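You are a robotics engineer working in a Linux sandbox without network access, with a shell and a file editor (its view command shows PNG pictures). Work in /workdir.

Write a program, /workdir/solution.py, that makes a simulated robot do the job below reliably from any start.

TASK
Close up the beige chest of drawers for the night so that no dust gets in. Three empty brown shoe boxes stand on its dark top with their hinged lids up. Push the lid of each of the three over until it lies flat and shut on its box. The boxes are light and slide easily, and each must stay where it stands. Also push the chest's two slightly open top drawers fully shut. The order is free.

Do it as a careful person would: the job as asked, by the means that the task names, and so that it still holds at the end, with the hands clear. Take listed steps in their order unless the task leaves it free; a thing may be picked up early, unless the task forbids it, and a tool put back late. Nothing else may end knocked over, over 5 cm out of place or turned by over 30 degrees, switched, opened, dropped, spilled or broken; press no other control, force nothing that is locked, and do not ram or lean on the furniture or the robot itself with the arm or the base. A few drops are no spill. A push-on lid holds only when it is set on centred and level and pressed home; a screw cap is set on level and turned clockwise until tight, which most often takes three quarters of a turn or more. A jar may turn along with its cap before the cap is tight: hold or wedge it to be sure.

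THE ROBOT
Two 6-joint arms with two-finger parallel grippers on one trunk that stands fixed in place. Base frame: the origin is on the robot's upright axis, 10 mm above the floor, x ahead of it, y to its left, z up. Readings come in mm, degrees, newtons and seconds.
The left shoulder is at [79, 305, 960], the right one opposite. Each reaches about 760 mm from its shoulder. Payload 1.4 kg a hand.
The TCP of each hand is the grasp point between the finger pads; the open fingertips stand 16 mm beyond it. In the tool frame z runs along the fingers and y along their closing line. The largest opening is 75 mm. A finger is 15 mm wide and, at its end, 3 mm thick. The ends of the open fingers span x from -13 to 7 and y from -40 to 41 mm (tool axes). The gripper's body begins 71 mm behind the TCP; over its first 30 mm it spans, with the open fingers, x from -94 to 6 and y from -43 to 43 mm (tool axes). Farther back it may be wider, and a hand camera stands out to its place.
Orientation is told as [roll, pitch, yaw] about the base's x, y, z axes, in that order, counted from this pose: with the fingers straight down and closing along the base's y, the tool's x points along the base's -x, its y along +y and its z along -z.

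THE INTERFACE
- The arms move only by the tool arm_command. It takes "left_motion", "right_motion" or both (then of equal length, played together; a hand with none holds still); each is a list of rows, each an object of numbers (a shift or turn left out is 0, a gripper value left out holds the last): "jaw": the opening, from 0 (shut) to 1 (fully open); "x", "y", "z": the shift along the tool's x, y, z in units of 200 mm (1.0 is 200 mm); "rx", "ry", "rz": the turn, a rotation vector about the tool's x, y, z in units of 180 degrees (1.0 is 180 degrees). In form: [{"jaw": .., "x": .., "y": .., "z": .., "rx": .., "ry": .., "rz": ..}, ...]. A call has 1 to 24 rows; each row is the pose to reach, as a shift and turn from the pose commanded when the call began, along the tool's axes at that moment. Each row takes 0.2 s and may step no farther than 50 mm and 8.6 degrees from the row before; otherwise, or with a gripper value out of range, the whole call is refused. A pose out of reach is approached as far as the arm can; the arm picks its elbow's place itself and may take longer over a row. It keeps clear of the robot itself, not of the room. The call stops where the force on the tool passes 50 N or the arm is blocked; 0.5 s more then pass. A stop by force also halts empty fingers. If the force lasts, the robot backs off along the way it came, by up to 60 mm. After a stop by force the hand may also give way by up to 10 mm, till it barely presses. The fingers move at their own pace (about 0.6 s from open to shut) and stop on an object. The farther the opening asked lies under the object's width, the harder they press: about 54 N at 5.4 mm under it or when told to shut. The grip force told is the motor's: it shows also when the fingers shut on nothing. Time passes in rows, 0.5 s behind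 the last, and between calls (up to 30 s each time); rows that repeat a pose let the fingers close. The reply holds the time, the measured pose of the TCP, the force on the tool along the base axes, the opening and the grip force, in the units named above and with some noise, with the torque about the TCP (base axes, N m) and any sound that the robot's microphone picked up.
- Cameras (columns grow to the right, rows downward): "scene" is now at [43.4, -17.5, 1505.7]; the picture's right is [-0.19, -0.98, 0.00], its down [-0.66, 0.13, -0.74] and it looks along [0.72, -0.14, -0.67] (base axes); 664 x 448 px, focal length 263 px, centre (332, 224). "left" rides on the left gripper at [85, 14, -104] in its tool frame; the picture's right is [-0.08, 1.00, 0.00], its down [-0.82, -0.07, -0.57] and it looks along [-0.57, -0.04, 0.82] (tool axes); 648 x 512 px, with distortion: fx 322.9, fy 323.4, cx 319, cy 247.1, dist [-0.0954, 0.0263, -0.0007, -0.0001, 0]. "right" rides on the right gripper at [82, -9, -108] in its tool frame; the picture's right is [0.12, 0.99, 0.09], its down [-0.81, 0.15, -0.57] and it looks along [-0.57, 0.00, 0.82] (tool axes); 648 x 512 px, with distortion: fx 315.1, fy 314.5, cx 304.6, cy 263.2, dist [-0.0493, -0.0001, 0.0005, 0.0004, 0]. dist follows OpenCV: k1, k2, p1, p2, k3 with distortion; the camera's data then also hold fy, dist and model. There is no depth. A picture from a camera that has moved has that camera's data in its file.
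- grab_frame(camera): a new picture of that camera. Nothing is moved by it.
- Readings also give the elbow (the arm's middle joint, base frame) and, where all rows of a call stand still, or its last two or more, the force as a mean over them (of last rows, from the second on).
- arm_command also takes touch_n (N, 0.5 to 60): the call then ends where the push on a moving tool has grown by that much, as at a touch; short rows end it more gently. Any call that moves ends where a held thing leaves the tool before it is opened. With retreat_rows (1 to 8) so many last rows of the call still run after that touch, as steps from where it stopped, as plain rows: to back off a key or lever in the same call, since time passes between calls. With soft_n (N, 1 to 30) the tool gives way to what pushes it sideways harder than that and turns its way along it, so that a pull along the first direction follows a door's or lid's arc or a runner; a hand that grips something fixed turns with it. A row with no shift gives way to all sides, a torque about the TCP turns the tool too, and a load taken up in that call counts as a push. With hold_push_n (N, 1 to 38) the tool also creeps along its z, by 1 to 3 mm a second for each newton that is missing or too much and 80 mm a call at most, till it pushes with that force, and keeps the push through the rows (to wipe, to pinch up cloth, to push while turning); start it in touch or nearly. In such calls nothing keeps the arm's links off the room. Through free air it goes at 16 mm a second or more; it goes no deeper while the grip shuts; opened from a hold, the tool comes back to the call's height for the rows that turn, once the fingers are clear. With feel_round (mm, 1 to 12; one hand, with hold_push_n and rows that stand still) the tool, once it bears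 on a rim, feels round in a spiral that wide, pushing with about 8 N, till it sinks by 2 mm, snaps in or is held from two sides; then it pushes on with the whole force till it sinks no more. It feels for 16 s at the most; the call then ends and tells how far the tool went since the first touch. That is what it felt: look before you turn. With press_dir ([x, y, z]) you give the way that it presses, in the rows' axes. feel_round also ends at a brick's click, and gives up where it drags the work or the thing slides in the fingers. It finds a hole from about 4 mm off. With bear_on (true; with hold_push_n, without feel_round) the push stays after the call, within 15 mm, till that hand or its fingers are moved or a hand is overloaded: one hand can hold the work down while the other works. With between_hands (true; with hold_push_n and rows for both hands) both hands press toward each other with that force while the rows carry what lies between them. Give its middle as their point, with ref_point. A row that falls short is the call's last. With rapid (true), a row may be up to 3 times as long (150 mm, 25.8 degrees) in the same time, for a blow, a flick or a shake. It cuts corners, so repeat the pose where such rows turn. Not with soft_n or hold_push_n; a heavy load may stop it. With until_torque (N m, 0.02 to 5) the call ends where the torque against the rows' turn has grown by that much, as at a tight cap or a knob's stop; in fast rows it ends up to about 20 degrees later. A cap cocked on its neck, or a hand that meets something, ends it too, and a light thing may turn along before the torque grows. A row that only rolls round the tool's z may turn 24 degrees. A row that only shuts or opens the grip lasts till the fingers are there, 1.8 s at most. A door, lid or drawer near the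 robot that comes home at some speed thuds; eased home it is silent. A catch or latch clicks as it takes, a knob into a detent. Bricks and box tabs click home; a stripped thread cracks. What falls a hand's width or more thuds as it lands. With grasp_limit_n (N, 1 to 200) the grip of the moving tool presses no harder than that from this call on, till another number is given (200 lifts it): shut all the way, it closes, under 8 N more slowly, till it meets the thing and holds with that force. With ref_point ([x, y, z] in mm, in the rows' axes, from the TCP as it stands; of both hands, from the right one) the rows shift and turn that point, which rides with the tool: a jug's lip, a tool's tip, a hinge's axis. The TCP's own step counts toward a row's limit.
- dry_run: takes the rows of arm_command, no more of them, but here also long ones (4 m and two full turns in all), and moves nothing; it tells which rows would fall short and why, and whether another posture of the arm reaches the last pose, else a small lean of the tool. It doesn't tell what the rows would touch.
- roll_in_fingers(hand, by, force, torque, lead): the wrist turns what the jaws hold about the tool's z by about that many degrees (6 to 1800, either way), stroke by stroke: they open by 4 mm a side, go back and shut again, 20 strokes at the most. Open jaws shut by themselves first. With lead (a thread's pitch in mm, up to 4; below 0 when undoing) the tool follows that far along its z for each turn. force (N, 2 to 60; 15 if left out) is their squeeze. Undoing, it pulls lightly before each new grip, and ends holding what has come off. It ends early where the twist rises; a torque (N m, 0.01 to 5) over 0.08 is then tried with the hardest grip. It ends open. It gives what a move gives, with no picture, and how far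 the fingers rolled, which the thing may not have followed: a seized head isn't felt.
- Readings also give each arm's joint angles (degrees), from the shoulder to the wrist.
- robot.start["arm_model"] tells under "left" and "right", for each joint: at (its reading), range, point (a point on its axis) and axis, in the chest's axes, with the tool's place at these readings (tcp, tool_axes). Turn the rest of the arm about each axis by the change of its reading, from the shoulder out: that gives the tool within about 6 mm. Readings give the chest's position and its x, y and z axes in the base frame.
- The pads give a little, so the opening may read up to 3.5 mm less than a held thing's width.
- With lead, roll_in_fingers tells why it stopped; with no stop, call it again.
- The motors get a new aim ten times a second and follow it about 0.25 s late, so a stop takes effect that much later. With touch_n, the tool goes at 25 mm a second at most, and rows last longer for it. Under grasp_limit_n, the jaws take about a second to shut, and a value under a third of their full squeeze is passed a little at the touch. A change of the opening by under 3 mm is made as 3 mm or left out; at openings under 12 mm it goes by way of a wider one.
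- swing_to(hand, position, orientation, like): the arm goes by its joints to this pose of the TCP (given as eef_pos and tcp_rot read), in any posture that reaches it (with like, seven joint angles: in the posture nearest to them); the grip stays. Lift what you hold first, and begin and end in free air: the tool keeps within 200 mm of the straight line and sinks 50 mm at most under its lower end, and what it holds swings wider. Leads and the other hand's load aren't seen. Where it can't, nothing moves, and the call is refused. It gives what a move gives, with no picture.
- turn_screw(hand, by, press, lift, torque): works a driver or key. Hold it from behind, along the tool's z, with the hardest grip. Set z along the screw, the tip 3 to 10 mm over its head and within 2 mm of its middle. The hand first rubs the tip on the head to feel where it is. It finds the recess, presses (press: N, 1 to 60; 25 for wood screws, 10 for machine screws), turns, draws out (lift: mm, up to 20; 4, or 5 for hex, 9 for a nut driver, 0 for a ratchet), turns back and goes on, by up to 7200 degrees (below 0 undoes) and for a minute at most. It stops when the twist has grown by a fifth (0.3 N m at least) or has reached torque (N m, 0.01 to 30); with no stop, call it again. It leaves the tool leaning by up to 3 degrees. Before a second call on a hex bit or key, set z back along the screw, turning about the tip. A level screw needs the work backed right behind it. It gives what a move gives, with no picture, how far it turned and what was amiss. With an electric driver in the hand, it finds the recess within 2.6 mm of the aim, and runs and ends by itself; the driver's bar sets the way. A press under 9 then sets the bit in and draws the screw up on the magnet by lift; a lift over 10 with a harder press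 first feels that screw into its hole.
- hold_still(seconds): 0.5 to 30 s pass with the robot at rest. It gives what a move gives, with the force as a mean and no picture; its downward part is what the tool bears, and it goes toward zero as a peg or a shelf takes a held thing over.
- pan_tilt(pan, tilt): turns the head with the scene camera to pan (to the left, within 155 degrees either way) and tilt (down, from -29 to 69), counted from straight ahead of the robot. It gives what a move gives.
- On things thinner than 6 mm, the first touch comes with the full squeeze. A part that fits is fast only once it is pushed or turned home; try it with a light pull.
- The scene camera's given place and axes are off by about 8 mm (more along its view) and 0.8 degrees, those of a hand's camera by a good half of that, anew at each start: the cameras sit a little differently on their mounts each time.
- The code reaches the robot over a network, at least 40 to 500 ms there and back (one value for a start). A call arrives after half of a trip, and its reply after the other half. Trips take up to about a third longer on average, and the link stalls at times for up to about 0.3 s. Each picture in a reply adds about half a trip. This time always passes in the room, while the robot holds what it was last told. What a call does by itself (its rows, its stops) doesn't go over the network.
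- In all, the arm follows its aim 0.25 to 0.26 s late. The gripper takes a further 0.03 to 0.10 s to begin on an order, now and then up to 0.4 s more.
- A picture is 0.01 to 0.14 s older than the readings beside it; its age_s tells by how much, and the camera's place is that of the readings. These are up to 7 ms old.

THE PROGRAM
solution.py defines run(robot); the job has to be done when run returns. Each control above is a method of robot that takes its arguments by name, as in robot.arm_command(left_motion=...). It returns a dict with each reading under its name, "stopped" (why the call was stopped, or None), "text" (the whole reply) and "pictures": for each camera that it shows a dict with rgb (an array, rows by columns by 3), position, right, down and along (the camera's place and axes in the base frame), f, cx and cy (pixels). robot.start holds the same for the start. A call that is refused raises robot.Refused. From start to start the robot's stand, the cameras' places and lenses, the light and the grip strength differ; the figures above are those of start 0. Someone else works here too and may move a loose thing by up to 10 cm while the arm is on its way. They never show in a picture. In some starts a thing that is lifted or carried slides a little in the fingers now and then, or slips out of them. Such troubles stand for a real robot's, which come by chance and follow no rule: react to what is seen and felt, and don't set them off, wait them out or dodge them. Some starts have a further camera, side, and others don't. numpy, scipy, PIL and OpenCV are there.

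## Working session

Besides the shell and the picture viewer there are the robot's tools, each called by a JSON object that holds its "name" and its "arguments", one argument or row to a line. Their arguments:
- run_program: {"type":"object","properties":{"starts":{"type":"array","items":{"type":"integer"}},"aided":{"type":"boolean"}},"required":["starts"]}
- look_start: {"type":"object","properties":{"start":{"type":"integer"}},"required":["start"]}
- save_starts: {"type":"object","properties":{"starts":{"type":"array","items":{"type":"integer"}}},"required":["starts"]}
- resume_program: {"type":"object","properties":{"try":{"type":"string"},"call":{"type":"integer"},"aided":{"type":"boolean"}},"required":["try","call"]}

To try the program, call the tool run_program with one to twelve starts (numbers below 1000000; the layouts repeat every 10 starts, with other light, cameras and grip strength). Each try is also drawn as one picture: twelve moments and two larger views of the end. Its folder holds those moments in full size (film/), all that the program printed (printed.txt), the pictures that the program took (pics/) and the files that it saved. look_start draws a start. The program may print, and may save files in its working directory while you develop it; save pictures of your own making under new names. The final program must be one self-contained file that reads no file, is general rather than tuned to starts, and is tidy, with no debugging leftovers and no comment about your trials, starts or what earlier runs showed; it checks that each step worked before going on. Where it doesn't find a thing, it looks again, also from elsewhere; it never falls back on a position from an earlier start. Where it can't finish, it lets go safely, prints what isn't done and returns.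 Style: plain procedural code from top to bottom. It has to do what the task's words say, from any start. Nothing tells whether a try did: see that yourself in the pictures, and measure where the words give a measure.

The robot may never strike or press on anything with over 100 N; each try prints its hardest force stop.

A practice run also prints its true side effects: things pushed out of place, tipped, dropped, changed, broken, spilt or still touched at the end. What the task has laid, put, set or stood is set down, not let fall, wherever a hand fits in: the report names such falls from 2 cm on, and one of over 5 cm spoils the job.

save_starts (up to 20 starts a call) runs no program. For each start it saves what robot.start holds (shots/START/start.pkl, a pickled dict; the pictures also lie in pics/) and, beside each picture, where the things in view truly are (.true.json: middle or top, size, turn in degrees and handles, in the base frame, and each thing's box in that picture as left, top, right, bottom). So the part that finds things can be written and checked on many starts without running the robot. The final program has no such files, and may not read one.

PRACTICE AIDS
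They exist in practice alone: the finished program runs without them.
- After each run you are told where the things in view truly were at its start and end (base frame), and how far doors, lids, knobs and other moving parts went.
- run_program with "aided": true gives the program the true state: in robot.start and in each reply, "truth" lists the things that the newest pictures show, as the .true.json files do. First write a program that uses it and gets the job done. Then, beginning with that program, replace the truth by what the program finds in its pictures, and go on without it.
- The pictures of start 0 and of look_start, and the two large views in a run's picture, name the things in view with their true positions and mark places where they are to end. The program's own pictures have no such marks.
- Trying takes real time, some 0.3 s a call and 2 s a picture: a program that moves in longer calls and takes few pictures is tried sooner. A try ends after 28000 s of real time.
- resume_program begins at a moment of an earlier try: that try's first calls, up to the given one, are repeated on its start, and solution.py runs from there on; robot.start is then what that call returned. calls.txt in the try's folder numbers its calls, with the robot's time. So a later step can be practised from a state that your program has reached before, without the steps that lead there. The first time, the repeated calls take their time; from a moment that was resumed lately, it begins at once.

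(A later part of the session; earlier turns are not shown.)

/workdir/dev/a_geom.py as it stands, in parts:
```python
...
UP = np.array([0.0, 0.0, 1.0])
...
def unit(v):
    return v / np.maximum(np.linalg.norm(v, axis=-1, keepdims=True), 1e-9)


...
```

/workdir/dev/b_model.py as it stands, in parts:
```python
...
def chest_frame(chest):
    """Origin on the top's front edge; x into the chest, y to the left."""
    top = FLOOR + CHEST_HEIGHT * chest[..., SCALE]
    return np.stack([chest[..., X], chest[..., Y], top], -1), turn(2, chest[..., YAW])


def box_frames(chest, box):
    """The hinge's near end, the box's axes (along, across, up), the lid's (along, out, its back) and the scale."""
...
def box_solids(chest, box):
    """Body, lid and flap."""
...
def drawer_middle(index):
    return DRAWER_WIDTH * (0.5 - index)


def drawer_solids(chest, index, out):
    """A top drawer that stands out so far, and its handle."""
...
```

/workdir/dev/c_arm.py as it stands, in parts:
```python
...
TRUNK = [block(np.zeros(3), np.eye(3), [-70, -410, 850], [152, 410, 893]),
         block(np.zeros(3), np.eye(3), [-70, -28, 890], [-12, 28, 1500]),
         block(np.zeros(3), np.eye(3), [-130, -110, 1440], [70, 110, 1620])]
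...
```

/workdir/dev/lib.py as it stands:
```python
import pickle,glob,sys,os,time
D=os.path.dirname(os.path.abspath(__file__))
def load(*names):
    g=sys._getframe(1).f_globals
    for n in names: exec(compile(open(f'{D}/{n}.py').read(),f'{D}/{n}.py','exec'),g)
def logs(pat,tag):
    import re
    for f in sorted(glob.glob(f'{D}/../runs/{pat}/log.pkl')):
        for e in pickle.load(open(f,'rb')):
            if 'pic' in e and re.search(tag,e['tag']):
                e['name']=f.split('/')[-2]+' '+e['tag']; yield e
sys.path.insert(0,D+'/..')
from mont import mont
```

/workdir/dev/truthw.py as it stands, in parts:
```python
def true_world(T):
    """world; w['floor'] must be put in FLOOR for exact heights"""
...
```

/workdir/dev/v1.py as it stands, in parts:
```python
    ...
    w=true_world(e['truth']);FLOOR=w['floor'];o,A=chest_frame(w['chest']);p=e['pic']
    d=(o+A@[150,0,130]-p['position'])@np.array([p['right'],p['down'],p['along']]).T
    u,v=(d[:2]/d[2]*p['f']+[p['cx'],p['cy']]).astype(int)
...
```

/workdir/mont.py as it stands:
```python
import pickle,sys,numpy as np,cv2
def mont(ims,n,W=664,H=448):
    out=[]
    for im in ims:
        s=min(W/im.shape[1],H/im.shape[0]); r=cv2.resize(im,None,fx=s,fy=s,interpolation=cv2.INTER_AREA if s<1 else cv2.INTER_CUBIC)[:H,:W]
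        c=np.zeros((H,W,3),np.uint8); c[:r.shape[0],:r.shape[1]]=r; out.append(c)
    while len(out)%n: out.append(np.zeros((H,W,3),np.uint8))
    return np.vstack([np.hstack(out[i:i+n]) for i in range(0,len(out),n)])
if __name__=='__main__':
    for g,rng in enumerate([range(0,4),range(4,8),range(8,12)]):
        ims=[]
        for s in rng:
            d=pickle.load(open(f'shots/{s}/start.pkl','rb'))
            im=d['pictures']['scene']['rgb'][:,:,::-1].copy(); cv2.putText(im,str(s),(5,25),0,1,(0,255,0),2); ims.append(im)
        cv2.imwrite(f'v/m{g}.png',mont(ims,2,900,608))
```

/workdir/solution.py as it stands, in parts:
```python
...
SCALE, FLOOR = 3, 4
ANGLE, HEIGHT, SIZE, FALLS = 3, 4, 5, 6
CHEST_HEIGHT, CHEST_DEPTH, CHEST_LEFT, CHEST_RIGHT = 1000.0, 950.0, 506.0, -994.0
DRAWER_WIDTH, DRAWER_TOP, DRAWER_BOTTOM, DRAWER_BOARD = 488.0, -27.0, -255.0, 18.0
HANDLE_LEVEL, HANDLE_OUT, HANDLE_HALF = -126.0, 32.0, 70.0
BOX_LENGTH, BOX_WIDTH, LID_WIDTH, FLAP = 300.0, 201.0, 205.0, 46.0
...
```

View /workdir/v/a.png

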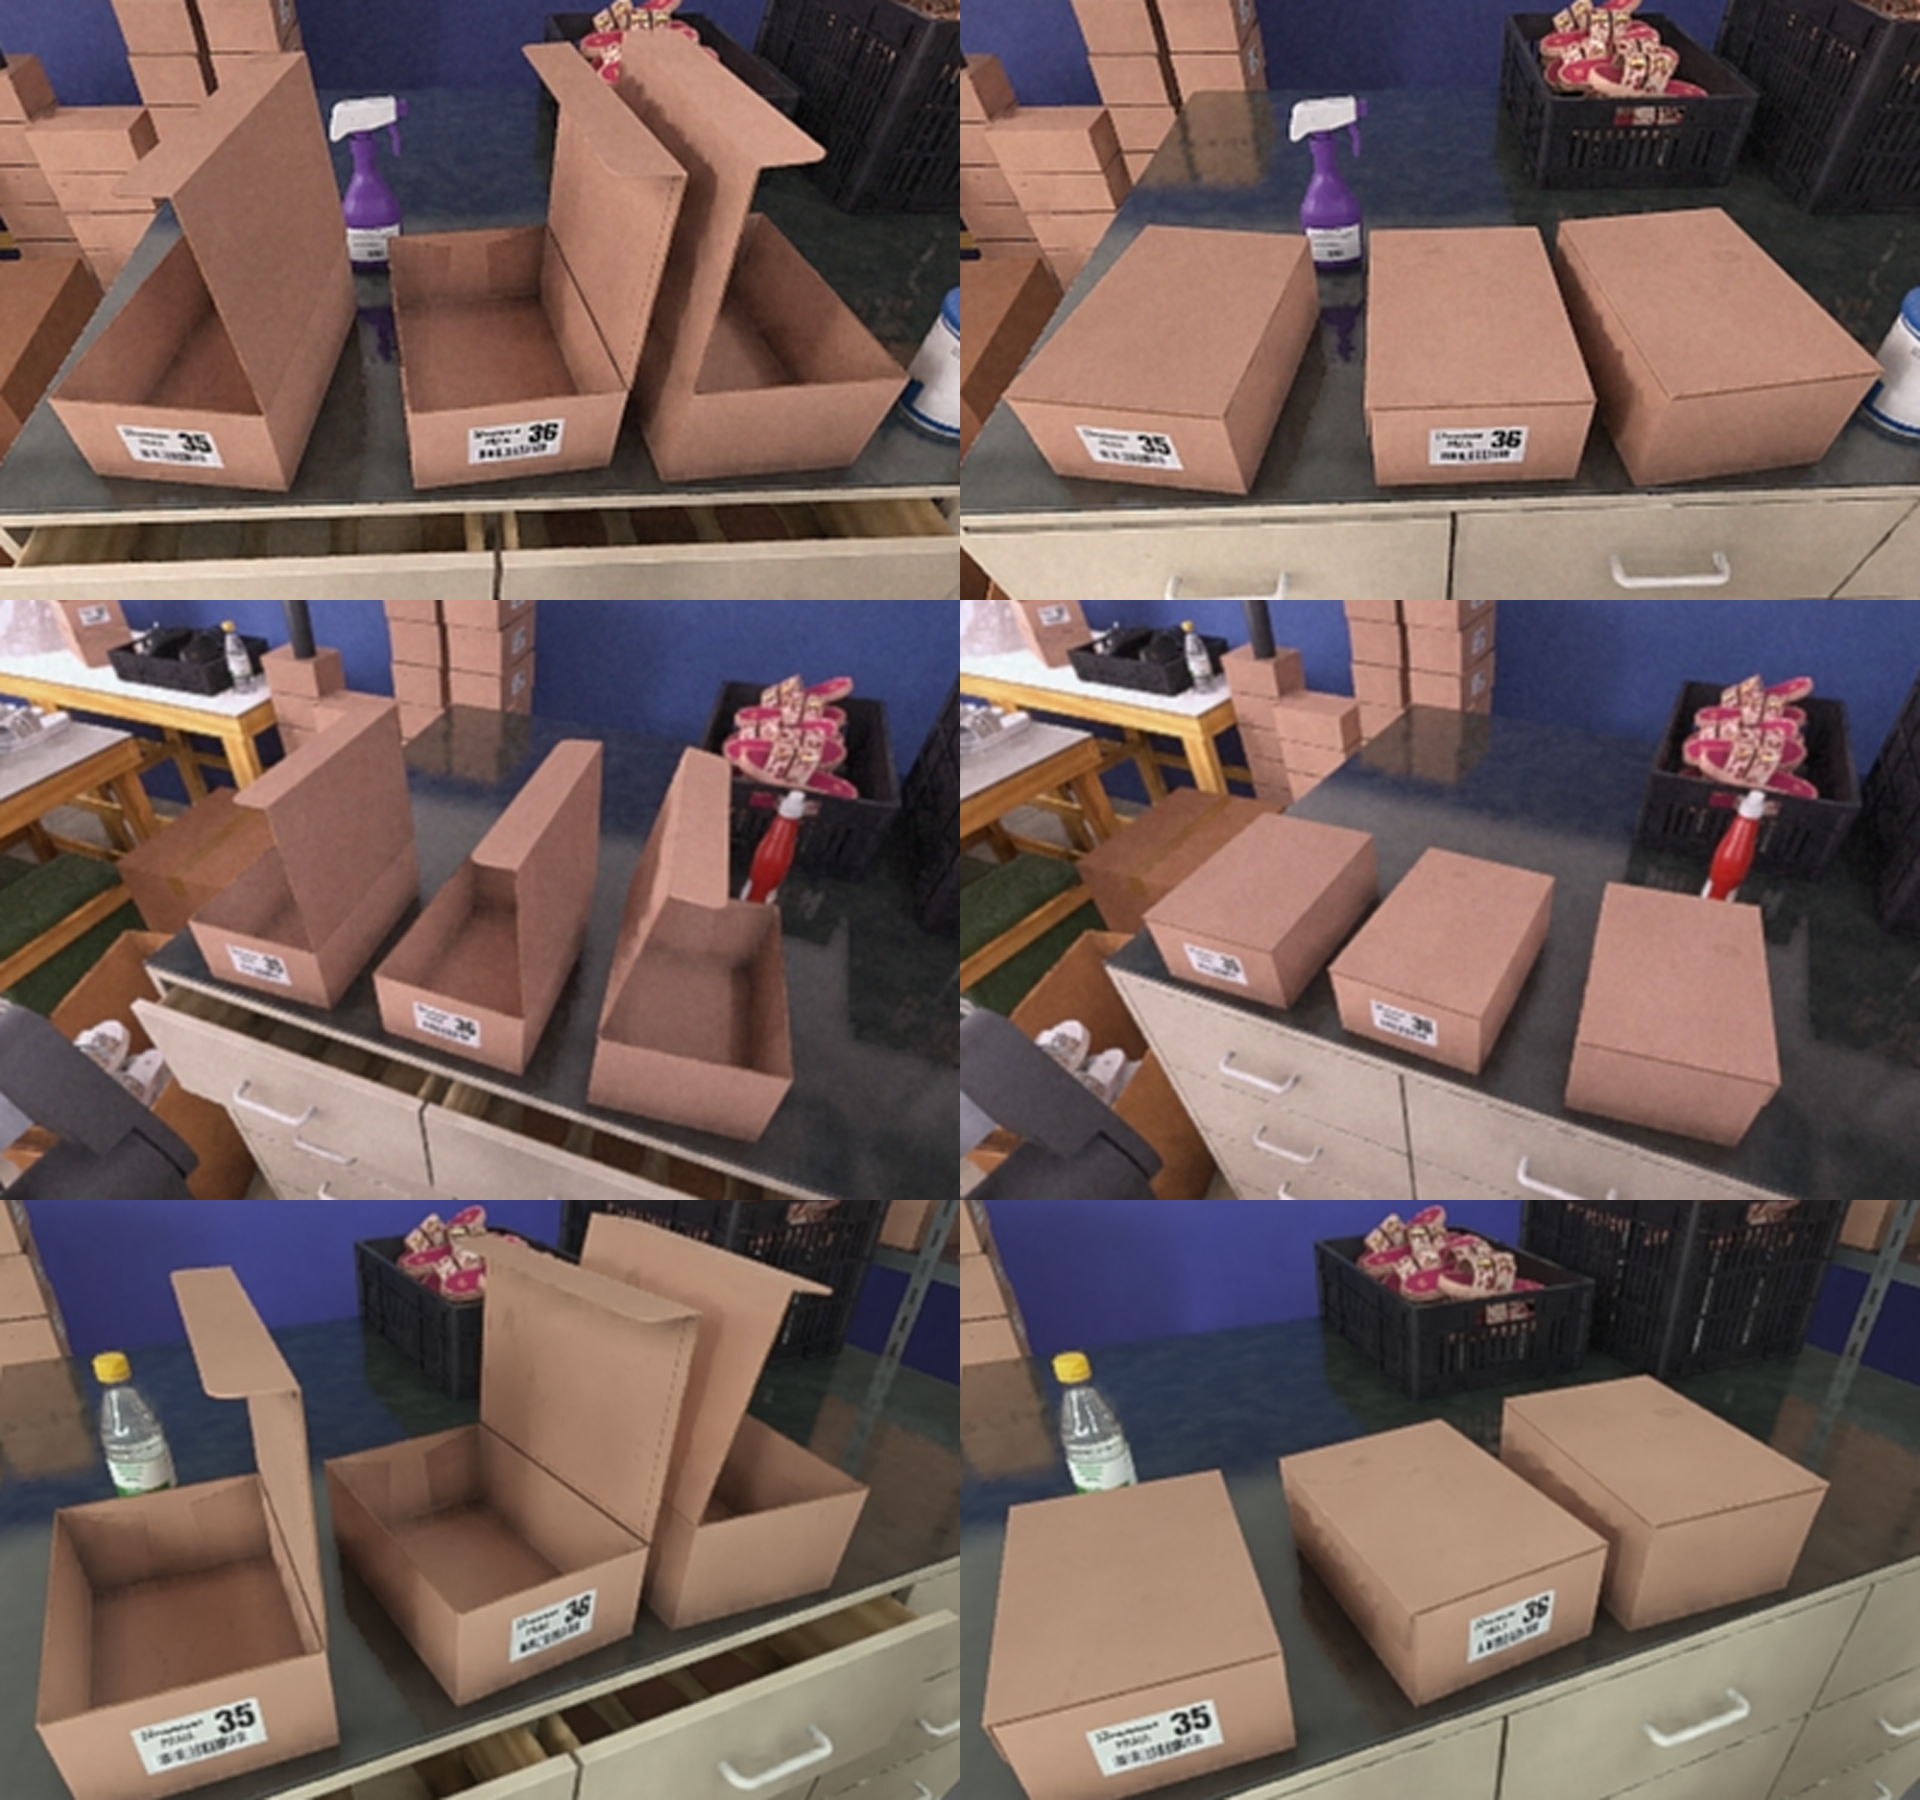

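```bash
cd /workdir/dev; cat > f_match.py <<'E'
# ---------------------------------------------------------------- matching outlines to pictures
#
# An outline is an array of straight lines (..., line, end, xyz) with one kind for each line:
# the first three kinds lie on edges in the picture, the others across patches of a colour.

EDGE, DARK_LINE, LIGHT_LINE, BEIGE, DARK, BROWN, NOT_BROWN = range(7)
DIRECTIONS = 12


def make_view(picture):
    """A picture's camera and colours, and for each pixel the distance to edges of each direction and to each colour."""
    red, green, blue = np.moveaxis(np.log(cv2.GaussianBlur(picture["rgb"].astype(np.float32), (0, 0), 0.7) + 15), -1, 0)
    light = (red + green + blue) / 3
    colours = np.dstack([light, cv2.GaussianBlur(np.dstack([2.5 * (red - green), green - blue]), (0, 0), 0.7)])
    smooth = cv2.GaussianBlur(colours, (0, 0), 0.7)
    dx, dy = [(1000 * cv2.Sobel(smooth, cv2.CV_32F, *order)).astype(np.int16) for order in ((1, 0), (0, 1))]
    edges = cv2.Canny(dx, dy, 110, 220, L2gradient=True) > 0
    doubled = ((dx + 1j * dy) ** 2).sum(-1)
    doubled = np.angle(cv2.GaussianBlur(doubled.real, (0, 0), 1) + 1j * cv2.GaussianBlur(doubled.imag, (0, 0), 1))
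    masks = [edges & (np.cos(doubled - 2 * np.pi * k / DIRECTIONS) < -0.87) for k in range(DIRECTIONS)]
    bright = light - np.percentile(light, 85)
    redness = smooth[..., 1] - np.percentile(smooth[..., 1], 30)
    brown = (redness > 0.35) & (smooth[..., 2] > np.percentile(smooth[..., 2], 30))
    masks += [(bright > -0.45) & (redness < 0.35), bright < -0.55, brown, ~brown]
    distances = [cv2.distanceTransform((~mask).astype(np.uint8), cv2.DIST_L2, 3) for mask in masks]
    return {"place": np.array(picture["position"], float),
            "axes": np.array([picture["right"], picture["down"], picture["along"]], float).T,
            "focal": np.array([picture["f"], picture.get("fy", picture["f"])]),
            "centre": np.array([picture["cx"], picture["cy"]]),
            "dist": picture.get("dist"), "colours": colours, "distances": np.array(distances)}


def shifted(view, error):
    """The view with its camera moved by error[:3] (mm) and turned by error[3:] (degrees, base axes)."""
    twist = Rotation.from_rotvec(error[..., 3:], degrees=True).as_matrix()
    return {**view, "place": view["place"] + error[..., :3], "axes": twist @ view["axes"]}


def project(view, points):
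    """Pixels of points (..., point, xyz)."""
    rays = (points - view["place"][..., None, :]) @ view["axes"]
    flat = rays[..., :2] / np.maximum(rays[..., 2:], 1)
    if view["dist"] is not None:
        k1, k2, p1, p2, k3 = view["dist"]
        r2 = np.minimum((flat ** 2).sum(-1, keepdims=True), 3)
        flat = flat * (1 + r2 * (k1 + r2 * (k2 + r2 * k3)) + 2 * flat @ [[p2], [p1]]) + r2 * [p2, p1]
    return flat * view["focal"] + view["centre"]


def in_picture(view, pixels):
    height, width = view["colours"].shape[:2]
    return (np.abs(pixels[..., 0] - width / 2) < width / 2 - 3) & (np.abs(pixels[..., 1] - height / 2) < height / 2 - 3)


def in_sight(view, points, solids):
    """Which points lie in the picture and behind none of the solids."""
    seen = in_picture(view, project(view, points))
    starts = points + 5 * unit(view["place"] - points)
    for middle, axes, half in solids:
        way = (view["place"] - starts) @ axes + 1e-9
        cuts = [(sign * np.maximum(half - 1.5, 0.1) - (starts - middle) @ axes) / way for sign in (-1, 1)]
        seen &= np.maximum(np.minimum(*cuts).max(-1), 0) > np.minimum(np.maximum(*cuts).min(-1), 1)
    return seen


def misfit(view, lines, kinds, reach):
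    """How far an outline is from what the picture shows: 0 if right on it, 1 if `reach` pixels off or more."""
    ends = [project(view, lines[..., end, :]).astype(np.float32) for end in (0, 1)]
    run = ends[1] - ends[0]
    direction = np.rint(np.arctan2(run[..., 1], run[..., 0]) / np.pi * DIRECTIONS).astype(int) % DIRECTIONS
    layer = np.where(kinds < BEIGE, direction, DIRECTIONS + kinds - BEIGE)
    costs = []
    for share in (0.1, 0.3, 0.5, 0.7, 0.9):
        pixels = ends[0] + share * run
        inside = in_picture(view, pixels)
        column, row = np.moveaxis(np.rint(pixels * inside[..., None]).astype(int), -1, 0)
        costs.append(np.where(inside, np.minimum(view["distances"][layer, row, column] / reach, 1), 0.7).mean(-1))
    return np.mean(costs, 0)


def search(cost, low, high, count, reach):
    """Parameters between low and high with the least cost(parameters, reach), by ever narrower random draws."""
    random = np.random.default_rng(0)
    low, high = np.array(low, float), np.array(high, float)
    tries = random.uniform(low, high, (count, len(low)))
    best = tries[np.argsort(np.hstack([cost(part, reach) for part in np.split(tries, count // 1000)]))[:count // 200]]
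    step = 0.4 * (high - low) / count ** (1 / np.count_nonzero(high - low))
    for narrow in np.geomspace(1, 0.2, 12):
        tries = np.clip(best + step * narrow * random.normal(size=(24, *best.shape)), low, high)
        tries[0] = best
        costs = cost(tries.reshape(-1, len(low)), reach * narrow).reshape(tries.shape[:2])
        best = tries[costs.argmin(0), np.arange(len(best))][np.argsort(costs.min(0))[:max(len(best) * 3 // 4, 10)]]
    return best[0]


def nearest_edges(view, pixels, normals, kinds, reach):
    """How far along its normal the best edge of its kind lies from each pixel, and how distinct that is (0 to 1)."""
    steps = np.arange(-reach - 3, reach + 3.1, 0.25)
    across = pixels[:, None] + steps[:, None] * normals[:, None]
    beside = normals[:, None, ::-1] * [1, -1]
    profile = np.mean([cv2.remap(view["colours"], (across + k * beside).astype(np.float32), None, cv2.INTER_CUBIC,
                                 borderMode=cv2.BORDER_REPLICATE) for k in range(-2, 3)], 0)
    change = np.linalg.norm(profile[:, 16:-8] - profile[:, 8:-16], axis=-1)
    sides = np.array([profile[:, :-24, 0], profile[:, 24:, 0]]) - profile[:, 12:-12, 0]
    response = np.choose(kinds[:, None], [change, 2 * sides.min(0), -2 * sides.max(0)])
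    peaks = (response[:, 1:-1] >= response[:, :-2]) & (response[:, 1:-1] > response[:, 2:])
    strength = peaks * np.tanh(np.maximum(response[:, 1:-1] - 0.03, 0) / 0.15)
    steps = steps[13:-13]
    best = (strength * np.exp(-0.7 * (steps / reach) ** 2)).argmax(1)
    return steps[best], strength[np.arange(len(best)), best]


def refine(model, guess, spread, reach):
    """Adjust parameters, known within `spread`, till the outline lies on the picture's edges.

    model(parameters) gives a view, lines, their kinds and the solids that may hide them.
    Returns the parameters and the share of the outline in sight that has an edge under it.
    """
    guess, spread = np.array(guess, float), np.array(spread, float)
    values, matched = guess, 0.0
    for window in np.geomspace(reach, 2, 6).round():
        view, lines, kinds, solids = model(values)
        run = project(view, lines[:, 1]) - project(view, lines[:, 0])
        counts = np.clip(np.linalg.norm(run, axis=-1) / 4, 2, 40).astype(int) * (kinds < BEIGE)
        which = np.repeat(np.arange(len(lines)), counts)
        share = np.hstack([(np.arange(n) + 0.5) / n for n in counts if n])[:, None]
        seen = in_sight(view, lines[which, 0] * (1 - share) + lines[which, 1] * share, solids)
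        which, share = which[seen], share[seen]
        if len(which) < 10:
            return guess, 0.0
        pixels, *nudged = [project(v, ends[which, 0] * (1 - share) + ends[which, 1] * share)
                           for v, ends, _, _ in map(model, np.vstack([values, values + 0.01 * np.diag(spread)]))]
        normals = unit(run[which, ::-1] * [1, -1])
        slopes = ((nudged - pixels) * normals).sum(-1) / 0.01
        offsets, strength = nearest_edges(view, pixels, normals, kinds[which], window)
        step = np.zeros(len(values))
        for _ in range(6):
            weighted = slopes * strength / (1 + ((offsets - step @ slopes) / (0.5 * window)) ** 2) ** 2
            step = np.linalg.solve(weighted @ slopes.T + np.eye(len(step)),
                                   weighted @ offsets - (values - guess) / np.maximum(spread, 1e-9))
        values = values + step * spread
        matched = np.mean((np.abs(offsets - step @ slopes) < 1.3) & (strength > 0.1))
    return values, matched


E
cat > g_find.py <<'E'
# ---------------------------------------------------------------- finding the chest and the boxes

def outline(rows):
    """Lines and kinds from rows of a kind and the corners that its lines join."""
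    lines = [(kind, pair) for kind, *corners in rows for pair in zip(corners, corners[1:])]
    return np.array([pair for _, pair in lines], float), np.array([kind for kind, _ in lines])


def handle_row(column, row):
    y, z = drawer_middle(column), HANDLE_LEVEL - row * DRAWER_HEIGHT
    return LIGHT_LINE, (-HANDLE_OUT, y - HANDLE_HALF + 12, z), (-HANDLE_OUT, y + HANDLE_HALF - 12, z)


def carcass_outline():
    low, lowest = DRAWER_TOP - DRAWER_HEIGHT, DRAWER_TOP - 4 * DRAWER_HEIGHT
    return outline([(EDGE, *[(0, y, -TOP_SHEET) for y in np.linspace(CHEST_LEFT, CHEST_RIGHT, 5)]),
                    *[(EDGE, (0, y, -TOP_SHEET), (0, y, low), (0, y, lowest)) for y in (CHEST_LEFT, CHEST_RIGHT)],
                    *[(DARK_LINE, (0, y, low), (0, y, lowest)) for y in (0, -DRAWER_WIDTH)],
                    *[handle_row(column, row) for column in range(3) for row in range(1, 4)],
                    (DARK, (8, CHEST_LEFT, 0), (8, -DRAWER_WIDTH, 0), (60, CHEST_RIGHT, 0)),
                    (BEIGE, (0, CHEST_LEFT, -15), (0, 0, -15), (0, CHEST_RIGHT, -15))])


def drawer_outline(index, ajar):
    left, right = drawer_middle(index) + np.array([1, -1]) * (DRAWER_WIDTH / 2 - DRAWER_GAP)
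    rows = [handle_row(index, 0), (BEIGE, (0, left, -70), (0, right, -70))]
    if ajar:
        rows += [(EDGE, (DRAWER_BOARD, left, DRAWER_TOP), (DRAWER_BOARD, right, DRAWER_TOP)),
                 (DARK, (DRAWER_BOARD + 12, left, DRAWER_TOP), (DRAWER_BOARD + 12, right, DRAWER_TOP))]
    if ajar and index == 0:
        rows += [(EDGE, (0, left, DRAWER_TOP), (0, left, DRAWER_TOP - DRAWER_HEIGHT))]
    if index == 1:
        rows += [(DARK_LINE, (0, 0, DRAWER_TOP), (0, 0, DRAWER_TOP - DRAWER_HEIGHT))]
    return outline(rows)


def placed(lines, origin, axes, scale):
    points = lines.reshape(*lines.shape[:-3], -1, 3) @ np.swapaxes(axes * scale[..., None, None], -1, -2)
    return points.reshape(*points.shape[:-2], -1, 2, 3) + origin[..., None, None, :]


def chest_lines(chest, drawers, ajar):
    origin, axes = chest_frame(chest)
    parts = [carcass_outline()] + [drawer_outline(index, ajar[index]) for index in range(3)]
    origins = [origin] + [origin - axes[..., 0] * drawers[..., index, None] for index in range(3)]
    lines = [placed(part[0], at, axes, chest[..., SCALE]) for part, at in zip(parts, origins)]
    return np.concatenate(lines, -3), np.hstack([part[1] for part in parts])


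def box_lines(chest, box):
    hinge, axes, lid, size = box_frames(chest, box)
    a, b, w, r, f = 0, BOX_LENGTH, BOX_WIDTH, LID_WIDTH, -FLAP
    corners = [(a, 0), (a, w), (b, w), (b, 0), (a, 0)]
    body = outline([(EDGE, *[(*corner, -1) for corner in corners]),
                    (EDGE, *[(*corner, 0) for corner in corners[:4]]),
                    *[(EDGE, (*corner, -1), (*corner, 0)) for corner in corners[:4]],
                    (BROWN, (a, 15, -0.85), (a, 15, -0.1), (a, w - 15, -0.1), (a, w - 15, -0.85)),
                    (BROWN, (a, w - 15, 0), (b - 15, w - 15, 0), (b - 15, 0, 0)),
                    (NOT_BROWN, (-12, 0, -1), (-12, w, -1))])
    a, b = LID_INSET, BOX_LENGTH - LID_INSET
    top = outline([(EDGE, (a, 0, 0), (a, r, 0), (b, r, 0), (b, 0, 0)),
                   (EDGE, (a, r, 0), (FLAP_INSET, r, f + 8)), (EDGE, (b, r, 0), (BOX_LENGTH - FLAP_INSET, r, f + 8)),
                   (EDGE, (a + 15, r, f), (b - 15, r, f)),
                   (BROWN, (15, 0, 0), (15, r, 0), (b, r / 2, 0)), (BROWN, (a, r, f / 2), (b, r, f / 2))])
    stretch = np.where([False, False, True], box[..., HEIGHT, None, None], 1)
    lines = [placed(body[0], hinge - HINGE_RISE * UP, axes * stretch, size), placed(top[0], hinge, lid, size)]
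    return np.concatenate(lines, -3), np.r_[body[1], top[1]]


def hiding_solids(scene):
    chest = scene["chest"]
    return ([drawer_solids(chest, index, out)[0] for index, out in enumerate(scene["drawers"])]
            + [solid for box in scene["boxes"] for solid in box_solids(chest, box)] + TRUNK[:1])


DRAWER_GAP, LID_INSET, FLAP_INSET = 2.0, 0.0, 3.0
E
cat > draw.py <<'E'
COL=[(0,255,0),(255,0,255),(0,255,255),(255,200,0),(255,0,0),(0,0,255),(255,255,255)]
def draw(pic,items,z=2,regions=False):
    im=cv2.resize(pic['rgb'][:,:,::-1],None,fx=z,fy=z,interpolation=cv2.INTER_CUBIC)
    for view,lines,kinds,solids in items:
        for l,k in zip(lines,kinds):
            if k>=BEIGE and not regions: continue
            n=int(np.clip(np.linalg.norm(np.diff(project(view,l),axis=0))/3,2,200))
            P=l[0]+(l[1]-l[0])*np.linspace(0,1,n)[:,None]
            for u in project(view,P)[in_sight(view,P,solids)]:
                cv2.circle(im,tuple((((u+.5)*z-.5)*16).astype(int)),12,COL[k],-1,cv2.LINE_AA,4)
    return im
def scene_model(view,w,chest=True):
    parts=[box_lines(w['chest'],b) for b in w['boxes']]
    if chest: parts.append(chest_lines(w['chest'],w['drawers'],w['drawers']>28))
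    return view,np.vstack([p[0] for p in parts]),np.hstack([p[1] for p in parts]),hiding_solids(w)
np.set_printoptions(precision=2,suppress=True,linewidth=190)
E
cat > v2.py <<'E'
from lib import *
load('a_geom','b_model','c_arm','f_match','g_find','truthw','draw')
ims=[]
for e in logs('010_start*','^(aimed)$'):
    w=true_world(e['truth']);FLOOR=w['floor'];t=time.time();view=make_view(e['pic']);t1=time.time()
    model=lambda p:scene_model(shifted(view,p),w)
    _,L,K,_=model(np.zeros(6))
    lim=np.array([20,20,20,2,2,2])
    p=search(lambda p,r:misfit(shifted(view,p),L,K,r),-lim,lim,4000,8)
    p,m=refine(model,p,[30]*3+[3]*3,4)
    print(e['name'],p,m,t1-t,time.time()-t1)
    ims.append(draw(e['pic'],[model(p)],2))
    if len(ims)==1:
        d=view['distances'];x=np.zeros(d.shape[1:]+(3,),np.uint8)
        x[d[12]==0]=(120,120,120);x[d[13]==0]=(90,0,0);x[...,2][d[14]==0]=160;x[d[:12].min(0)==0]=255
        cv2.imwrite('../v/a.png',np.vstack([ims[0],cv2.resize(x,None,fx=2,fy=2,interpolation=0)]))
E
python v2.py
```

```text
010_start0 aimed [ 4.66  5.63 -4.7  -0.12  0.2   0.24] 0.9329268292682927 0.14022326469421387 0.1959233283996582
010_start11 aimed [12.23  2.89 -7.87 -0.24  0.12  0.1 ] 0.9041713641488163 0.11495614051818848 0.19231271743774414
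010_start13 aimed [-2.42 -6.89  5.2  -0.21  0.29 -0.45] 0.8827433628318584 0.11495828628540039 0.19611048698425293
010_start15 aimed [-5.87  6.77 -0.46  0.53 -0.15 -0.65] 0.941034897713598 0.11143159866333008 0.19725942611694336
010_start4 aimed [-0.38  3.74 -2.2   0.03  0.22  0.65] 0.9297423887587822 0.09856820106506348 0.18830442428588867
010_start6 aimed [-11.93  -3.08  11.97  -0.15  -0.28   0.47] 0.9706632653061225 0.10063004493713379 0.17969536781311035
010_start7 aimed [-4.27  4.85  1.6   0.28 -0.1  -0.24] 0.8864809081527347 0.08600378036499023 0.19701194763183594
010_start9 aimed [-9.14 -4.24 10.66  0.07  0.09 -0.24] 0.8448438978240302 0.08835697174072266 0.2006359100341797
```

View /workdir/v/a.png

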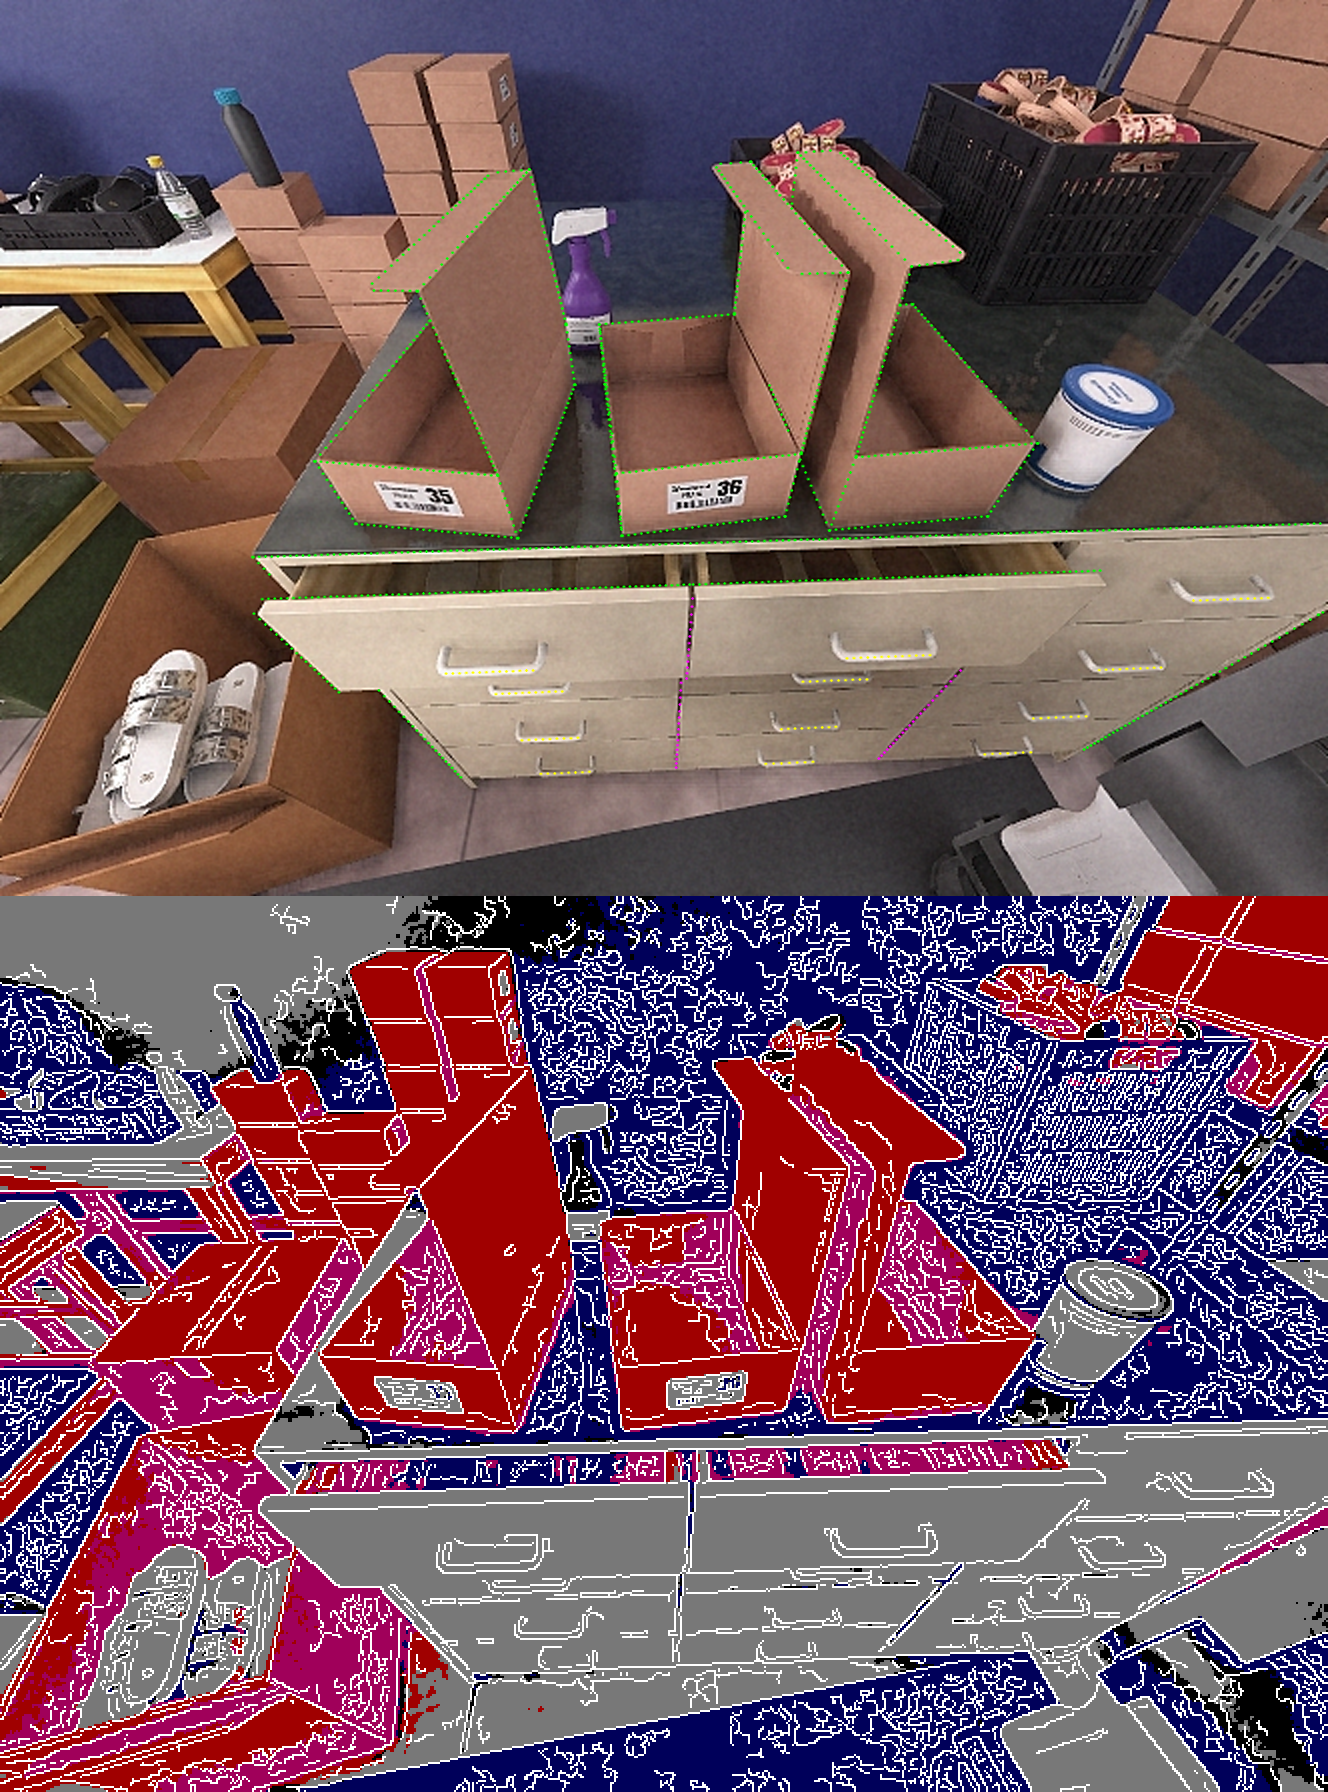

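```bash
cd /workdir/dev; python - <<'E'
s=open('f_match.py').read()
s=s.replace("(0, 0), 0.7) + 15)","(0, 0), 0.7) + 60)").replace("cv2.GaussianBlur(np.dstack([2.5 * (red - green), green - blue]), (0, 0), 0.7)","cv2.GaussianBlur(np.dstack([2 * (red - green), green - blue]), (0, 0), 0.8)")
open('f_match.py','w').write(s)
E
cat > data.py <<'E'
import json
def shots(rng=range(60)):
    for n in rng:
        T={}
        for f in glob.glob(f'{D}/../shots/{n}/pics/*.true.json'):
            for t in json.load(open(f))['things']: T[(t['name'],tuple(t['centre']))]=t
        d=pickle.load(open(f'{D}/../shots/{n}/start.pkl','rb'))
        yield {'name':f'shot{n}','pic':d['pictures']['scene'],'truth':list(T.values()),'reading':d,'cam':'scene'}
def true_view(e,w):
    view=make_view(e['pic']);hand=e['cam']!='scene'
    model=lambda p:scene_model(shifted(view,p),w,not hand)
    _,L,K,S=model(np.zeros(6))
    if hand:
        L=np.concatenate([np.stack([L[:,0]+(L[:,1]-L[:,0])*a for a in (k/3,k/3+1/3)],1) for k in range(3)]);K=np.tile(K,3)
        ok=in_sight(view,L.mean(1),S)&((L-view['place'])@view['axes'][:,2]>20).all(1);L=L[ok];K=K[ok]
    lim=np.array([25,25,25,7,7,7]) if hand else np.array([20,20,20,2,2,2])
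    p=search(lambda p,r:misfit(shifted(view,p),L,K,r),-lim,lim,20000 if hand else 4000,25 if hand else 8)
    p,m=refine(model,p,[30]*3+[3]*3,8 if hand else 4)
    return view,p,m
E
cat > v3.py <<'E'
from lib import *
load('a_geom','b_model','c_arm','f_match','g_find','truthw','draw','data')
R=[]
for e in list(logs('010_start*','^(aimed)$'))+list(shots()):
    w=true_world(e['truth']);FLOOR=w['floor'];view,p,m=true_view(e,w)
    v,L,K,S=scene_model(shifted(view,p),w)
    c=cv2.GaussianBlur(v['colours'],(0,0),1);row=[m]
    ref=np.array([np.percentile(c[...,0],85),np.percentile(c[...,1],30),np.percentile(c[...,2],30)])
    for k in (BEIGE,DARK,BROWN,NOT_BROWN):
        P=(L[K==k][:,None,0]+np.linspace(.05,.95,20)[:,None]*np.diff(L[K==k],axis=1)).reshape(-1,3)
        u=project(v,P)[in_sight(v,P,S)].round().astype(int)
        row+=list(np.median(c[u[:,1],u[:,0]],0)-ref)
    R.append(row)
R=np.array(R);print(R[:8]);print(np.percentile(R,[0,5,50,95,100],axis=0))
E
python v3.py
```

```text
[[ 0.92  0.07  0.09  0.09 -0.56  0.13  0.09 -0.06  0.38  0.11 -0.56  0.07  0.06]
 [ 0.89  0.09  0.1   0.09 -0.62  0.14  0.11 -0.06  0.35  0.12 -0.63  0.11  0.04]
 [ 0.87  0.03  0.09  0.1  -0.63  0.16  0.16 -0.05  0.37  0.15 -0.65  0.08  0.06]
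 [ 0.95  0.03  0.09  0.11 -0.64  0.15  0.13 -0.08  0.35  0.18 -0.66  0.11  0.06]
 [ 0.94  0.11  0.1   0.08 -0.6   0.16  0.13 -0.12  0.33  0.16 -0.62  0.11  0.06]
 [ 0.97  0.01  0.12  0.09 -0.62  0.17  0.14 -0.09  0.39  0.11 -0.63  0.13  0.07]
 [ 0.86  0.05  0.05  0.09 -0.56  0.15  0.08 -0.04  0.31  0.11 -0.63  0.08  0.05]
 [ 0.86  0.05  0.    0.06 -0.6   0.07  0.1  -0.08  0.26  0.11 -0.63  0.02  0.02]]
[[ 0.72 -0.06  0.    0.05 -0.75  0.04  0.03 -0.28  0.22  0.09 -0.73  0.02  0.02]
 [ 0.77 -0.04  0.02  0.06 -0.7   0.05  0.03 -0.24  0.26  0.1  -0.69  0.04  0.03]
 [ 0.86  0.03  0.06  0.09 -0.63  0.11  0.07 -0.13  0.32  0.13 -0.65  0.08  0.05]
 [ 0.93  0.11  0.1   0.11 -0.57  0.16  0.13 -0.05  0.38  0.16 -0.61  0.11  0.07]
 [ 0.97  0.12  0.12  0.13 -0.55  0.17  0.16 -0.03  0.42  0.18 -0.56  0.13  0.07]]
```

```bash
cd /workdir/dev; python - <<'E'
s=open('f_match.py').read()
a=s.index("    bright = light - np");b=s.index("    distances = [cv2")
s=s[:a]+'''    pale = smooth[light >= np.percentile(light, 70)]
    brightness, redness, yellowness = np.moveaxis(smooth - [np.median(pale[:, 0]), *np.percentile(pale[:, 1:], 25, 0)], -1, 0)
    brown = (redness > 0.14) & (yellowness > -0.06)
    masks += [(brightness > -0.3) & (yellowness > -0.1) & ~brown, brightness < -0.35, brown, ~brown]
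'''+s[b:]
s=s.replace("110, 220","80, 160").replace("- 0.03, 0) / 0.15","- 0.02, 0) / 0.1")
open('f_match.py','w').write(s)
s=open('v3.py').read()
s=s.replace("ref=np.array([np.percentile(c[...,0],85),np.percentile(c[...,1],30),np.percentile(c[...,2],30)])","pale=c[c[...,0]>=np.percentile(c[...,0],70)];ref=np.array([np.median(pale[:,0]),*np.percentile(pale[:,1:],25,0)])")
open('v3.py','w').write(s)
E
python v3.py | tail -5
cat > v4.py <<'E'
from lib import *
load('a_geom','b_model','c_arm','f_match','g_find','truthw','draw','data')
ims=[]
for e in logs('010_start*','^(lpre)'):
    w=true_world(e['truth']);FLOOR=w['floor'];view,p,m=true_view(e,w)
    print(e['name'],e['cam'],p,round(m,2))
    ims.append(draw(e['pic'],[scene_model(shifted(view,p),w,False)],2)[::-1,::-1])
cv2.imwrite('../v/a.png',mont([ims[i] for i in (0,1,4,16)],2,972,768))
E
python v4.py
```

```text
[[ 0.77 -0.06 -0.01  0.   -0.75 -0.01 -0.03 -0.28  0.21  0.02 -0.73 -0.01 -0.04]
 [ 0.79 -0.04  0.    0.01 -0.7   0.01 -0.02 -0.25  0.24  0.05 -0.69 -0.01 -0.03]
 [ 0.87  0.03  0.03  0.06 -0.63  0.07  0.04 -0.13  0.28  0.1  -0.65  0.04  0.02]
 [ 0.94  0.11  0.06  0.09 -0.57  0.13  0.1  -0.05  0.33  0.15 -0.61  0.09  0.06]
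 [ 0.97  0.12  0.09  0.09 -0.55  0.14  0.13 -0.02  0.36  0.15 -0.56  0.1   0.07]]
010_start0 lpre0 left [-8.45  0.76  4.39  1.38 -1.27 -0.83] 0.87
010_start0 lpre2 right [ 1.67 -1.46 -4.45 -0.5   3.38 -2.04] 0.74
010_start0 lpre1 right [ 2.01 -2.99 -4.87 -0.81  3.16 -2.09] 0.77
010_start11 lpre0 left [  0.06 -11.5   15.77  -4.48  -1.19   0.67] 0.82
010_start11 lpre2 left [ -3.84 -16.43  20.64  -6.18   0.46   1.24] 0.72
010_start11 lpre1 left [-16.08  -4.21 -10.65  -3.69  -2.84   0.13] 0.63
010_start13 lpre0 left [-14.     2.39  -2.44   0.19  -0.37   0.39] 0.82
010_start13 lpre2 left [-11.96   0.98  11.44   1.03   0.94   0.71] 0.77
010_start13 lpre1 left [-12.45   1.34  10.     1.45   1.74   0.72] 0.94
010_start15 lpre0 left [-17.54   5.34   6.01  -0.25  -3.04  -0.11] 0.87
010_start15 lpre2 left [-24.43  -8.23   6.12  -4.87  -1.42   0.66] 0.79
010_start15 lpre1 left [-23.07  -2.95   7.76  -3.56  -2.47   0.08] 0.77
010_start4 lpre0 left [-3.17 -1.79 13.09 -1.14 -1.95 -0.62] 0.86
010_start4 lpre2 left [ 1.41 -0.97 29.47 -0.75  0.13 -0.97] 0.78
010_start4 lpre1 left [ -8.14 -24.63  -5.37  -1.79  -3.52   1.93] 0.57
010_start6 lpre0 left [ 1.85 10.44  1.59  3.47 -0.01 -1.29] 0.8
010_start6 lpre2 right [ 16.91 -13.63 -21.82  -9.66   0.89  -0.01] 0.78
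010_start6 lpre1 left [  0.12  12.94 -14.15   5.4   -2.27  -1.93] 0.7
010_start7 lpre0 right [ 3.28 -5.07 11.5   0.8   0.19  0.47] 0.77
010_start7 lpre2 right [ 0.26 -7.19  6.55  4.06  0.04  0.56] 0.78
010_start7 lpre1 right [-9.59  3.99 -6.95  7.37  0.42 -0.07] 0.71
010_start9 lpre0 left [-4.69 -6.64  8.46 -2.65 -3.15  0.62] 0.85
010_start9 lpre2 right [  8.56  -8.63 -11.49  -1.14   2.48   0.51] 0.8
010_start9 lpre1 right [ 17.45  -7.22 -22.27  -1.21  -1.74   0.4 ] 0.79
```

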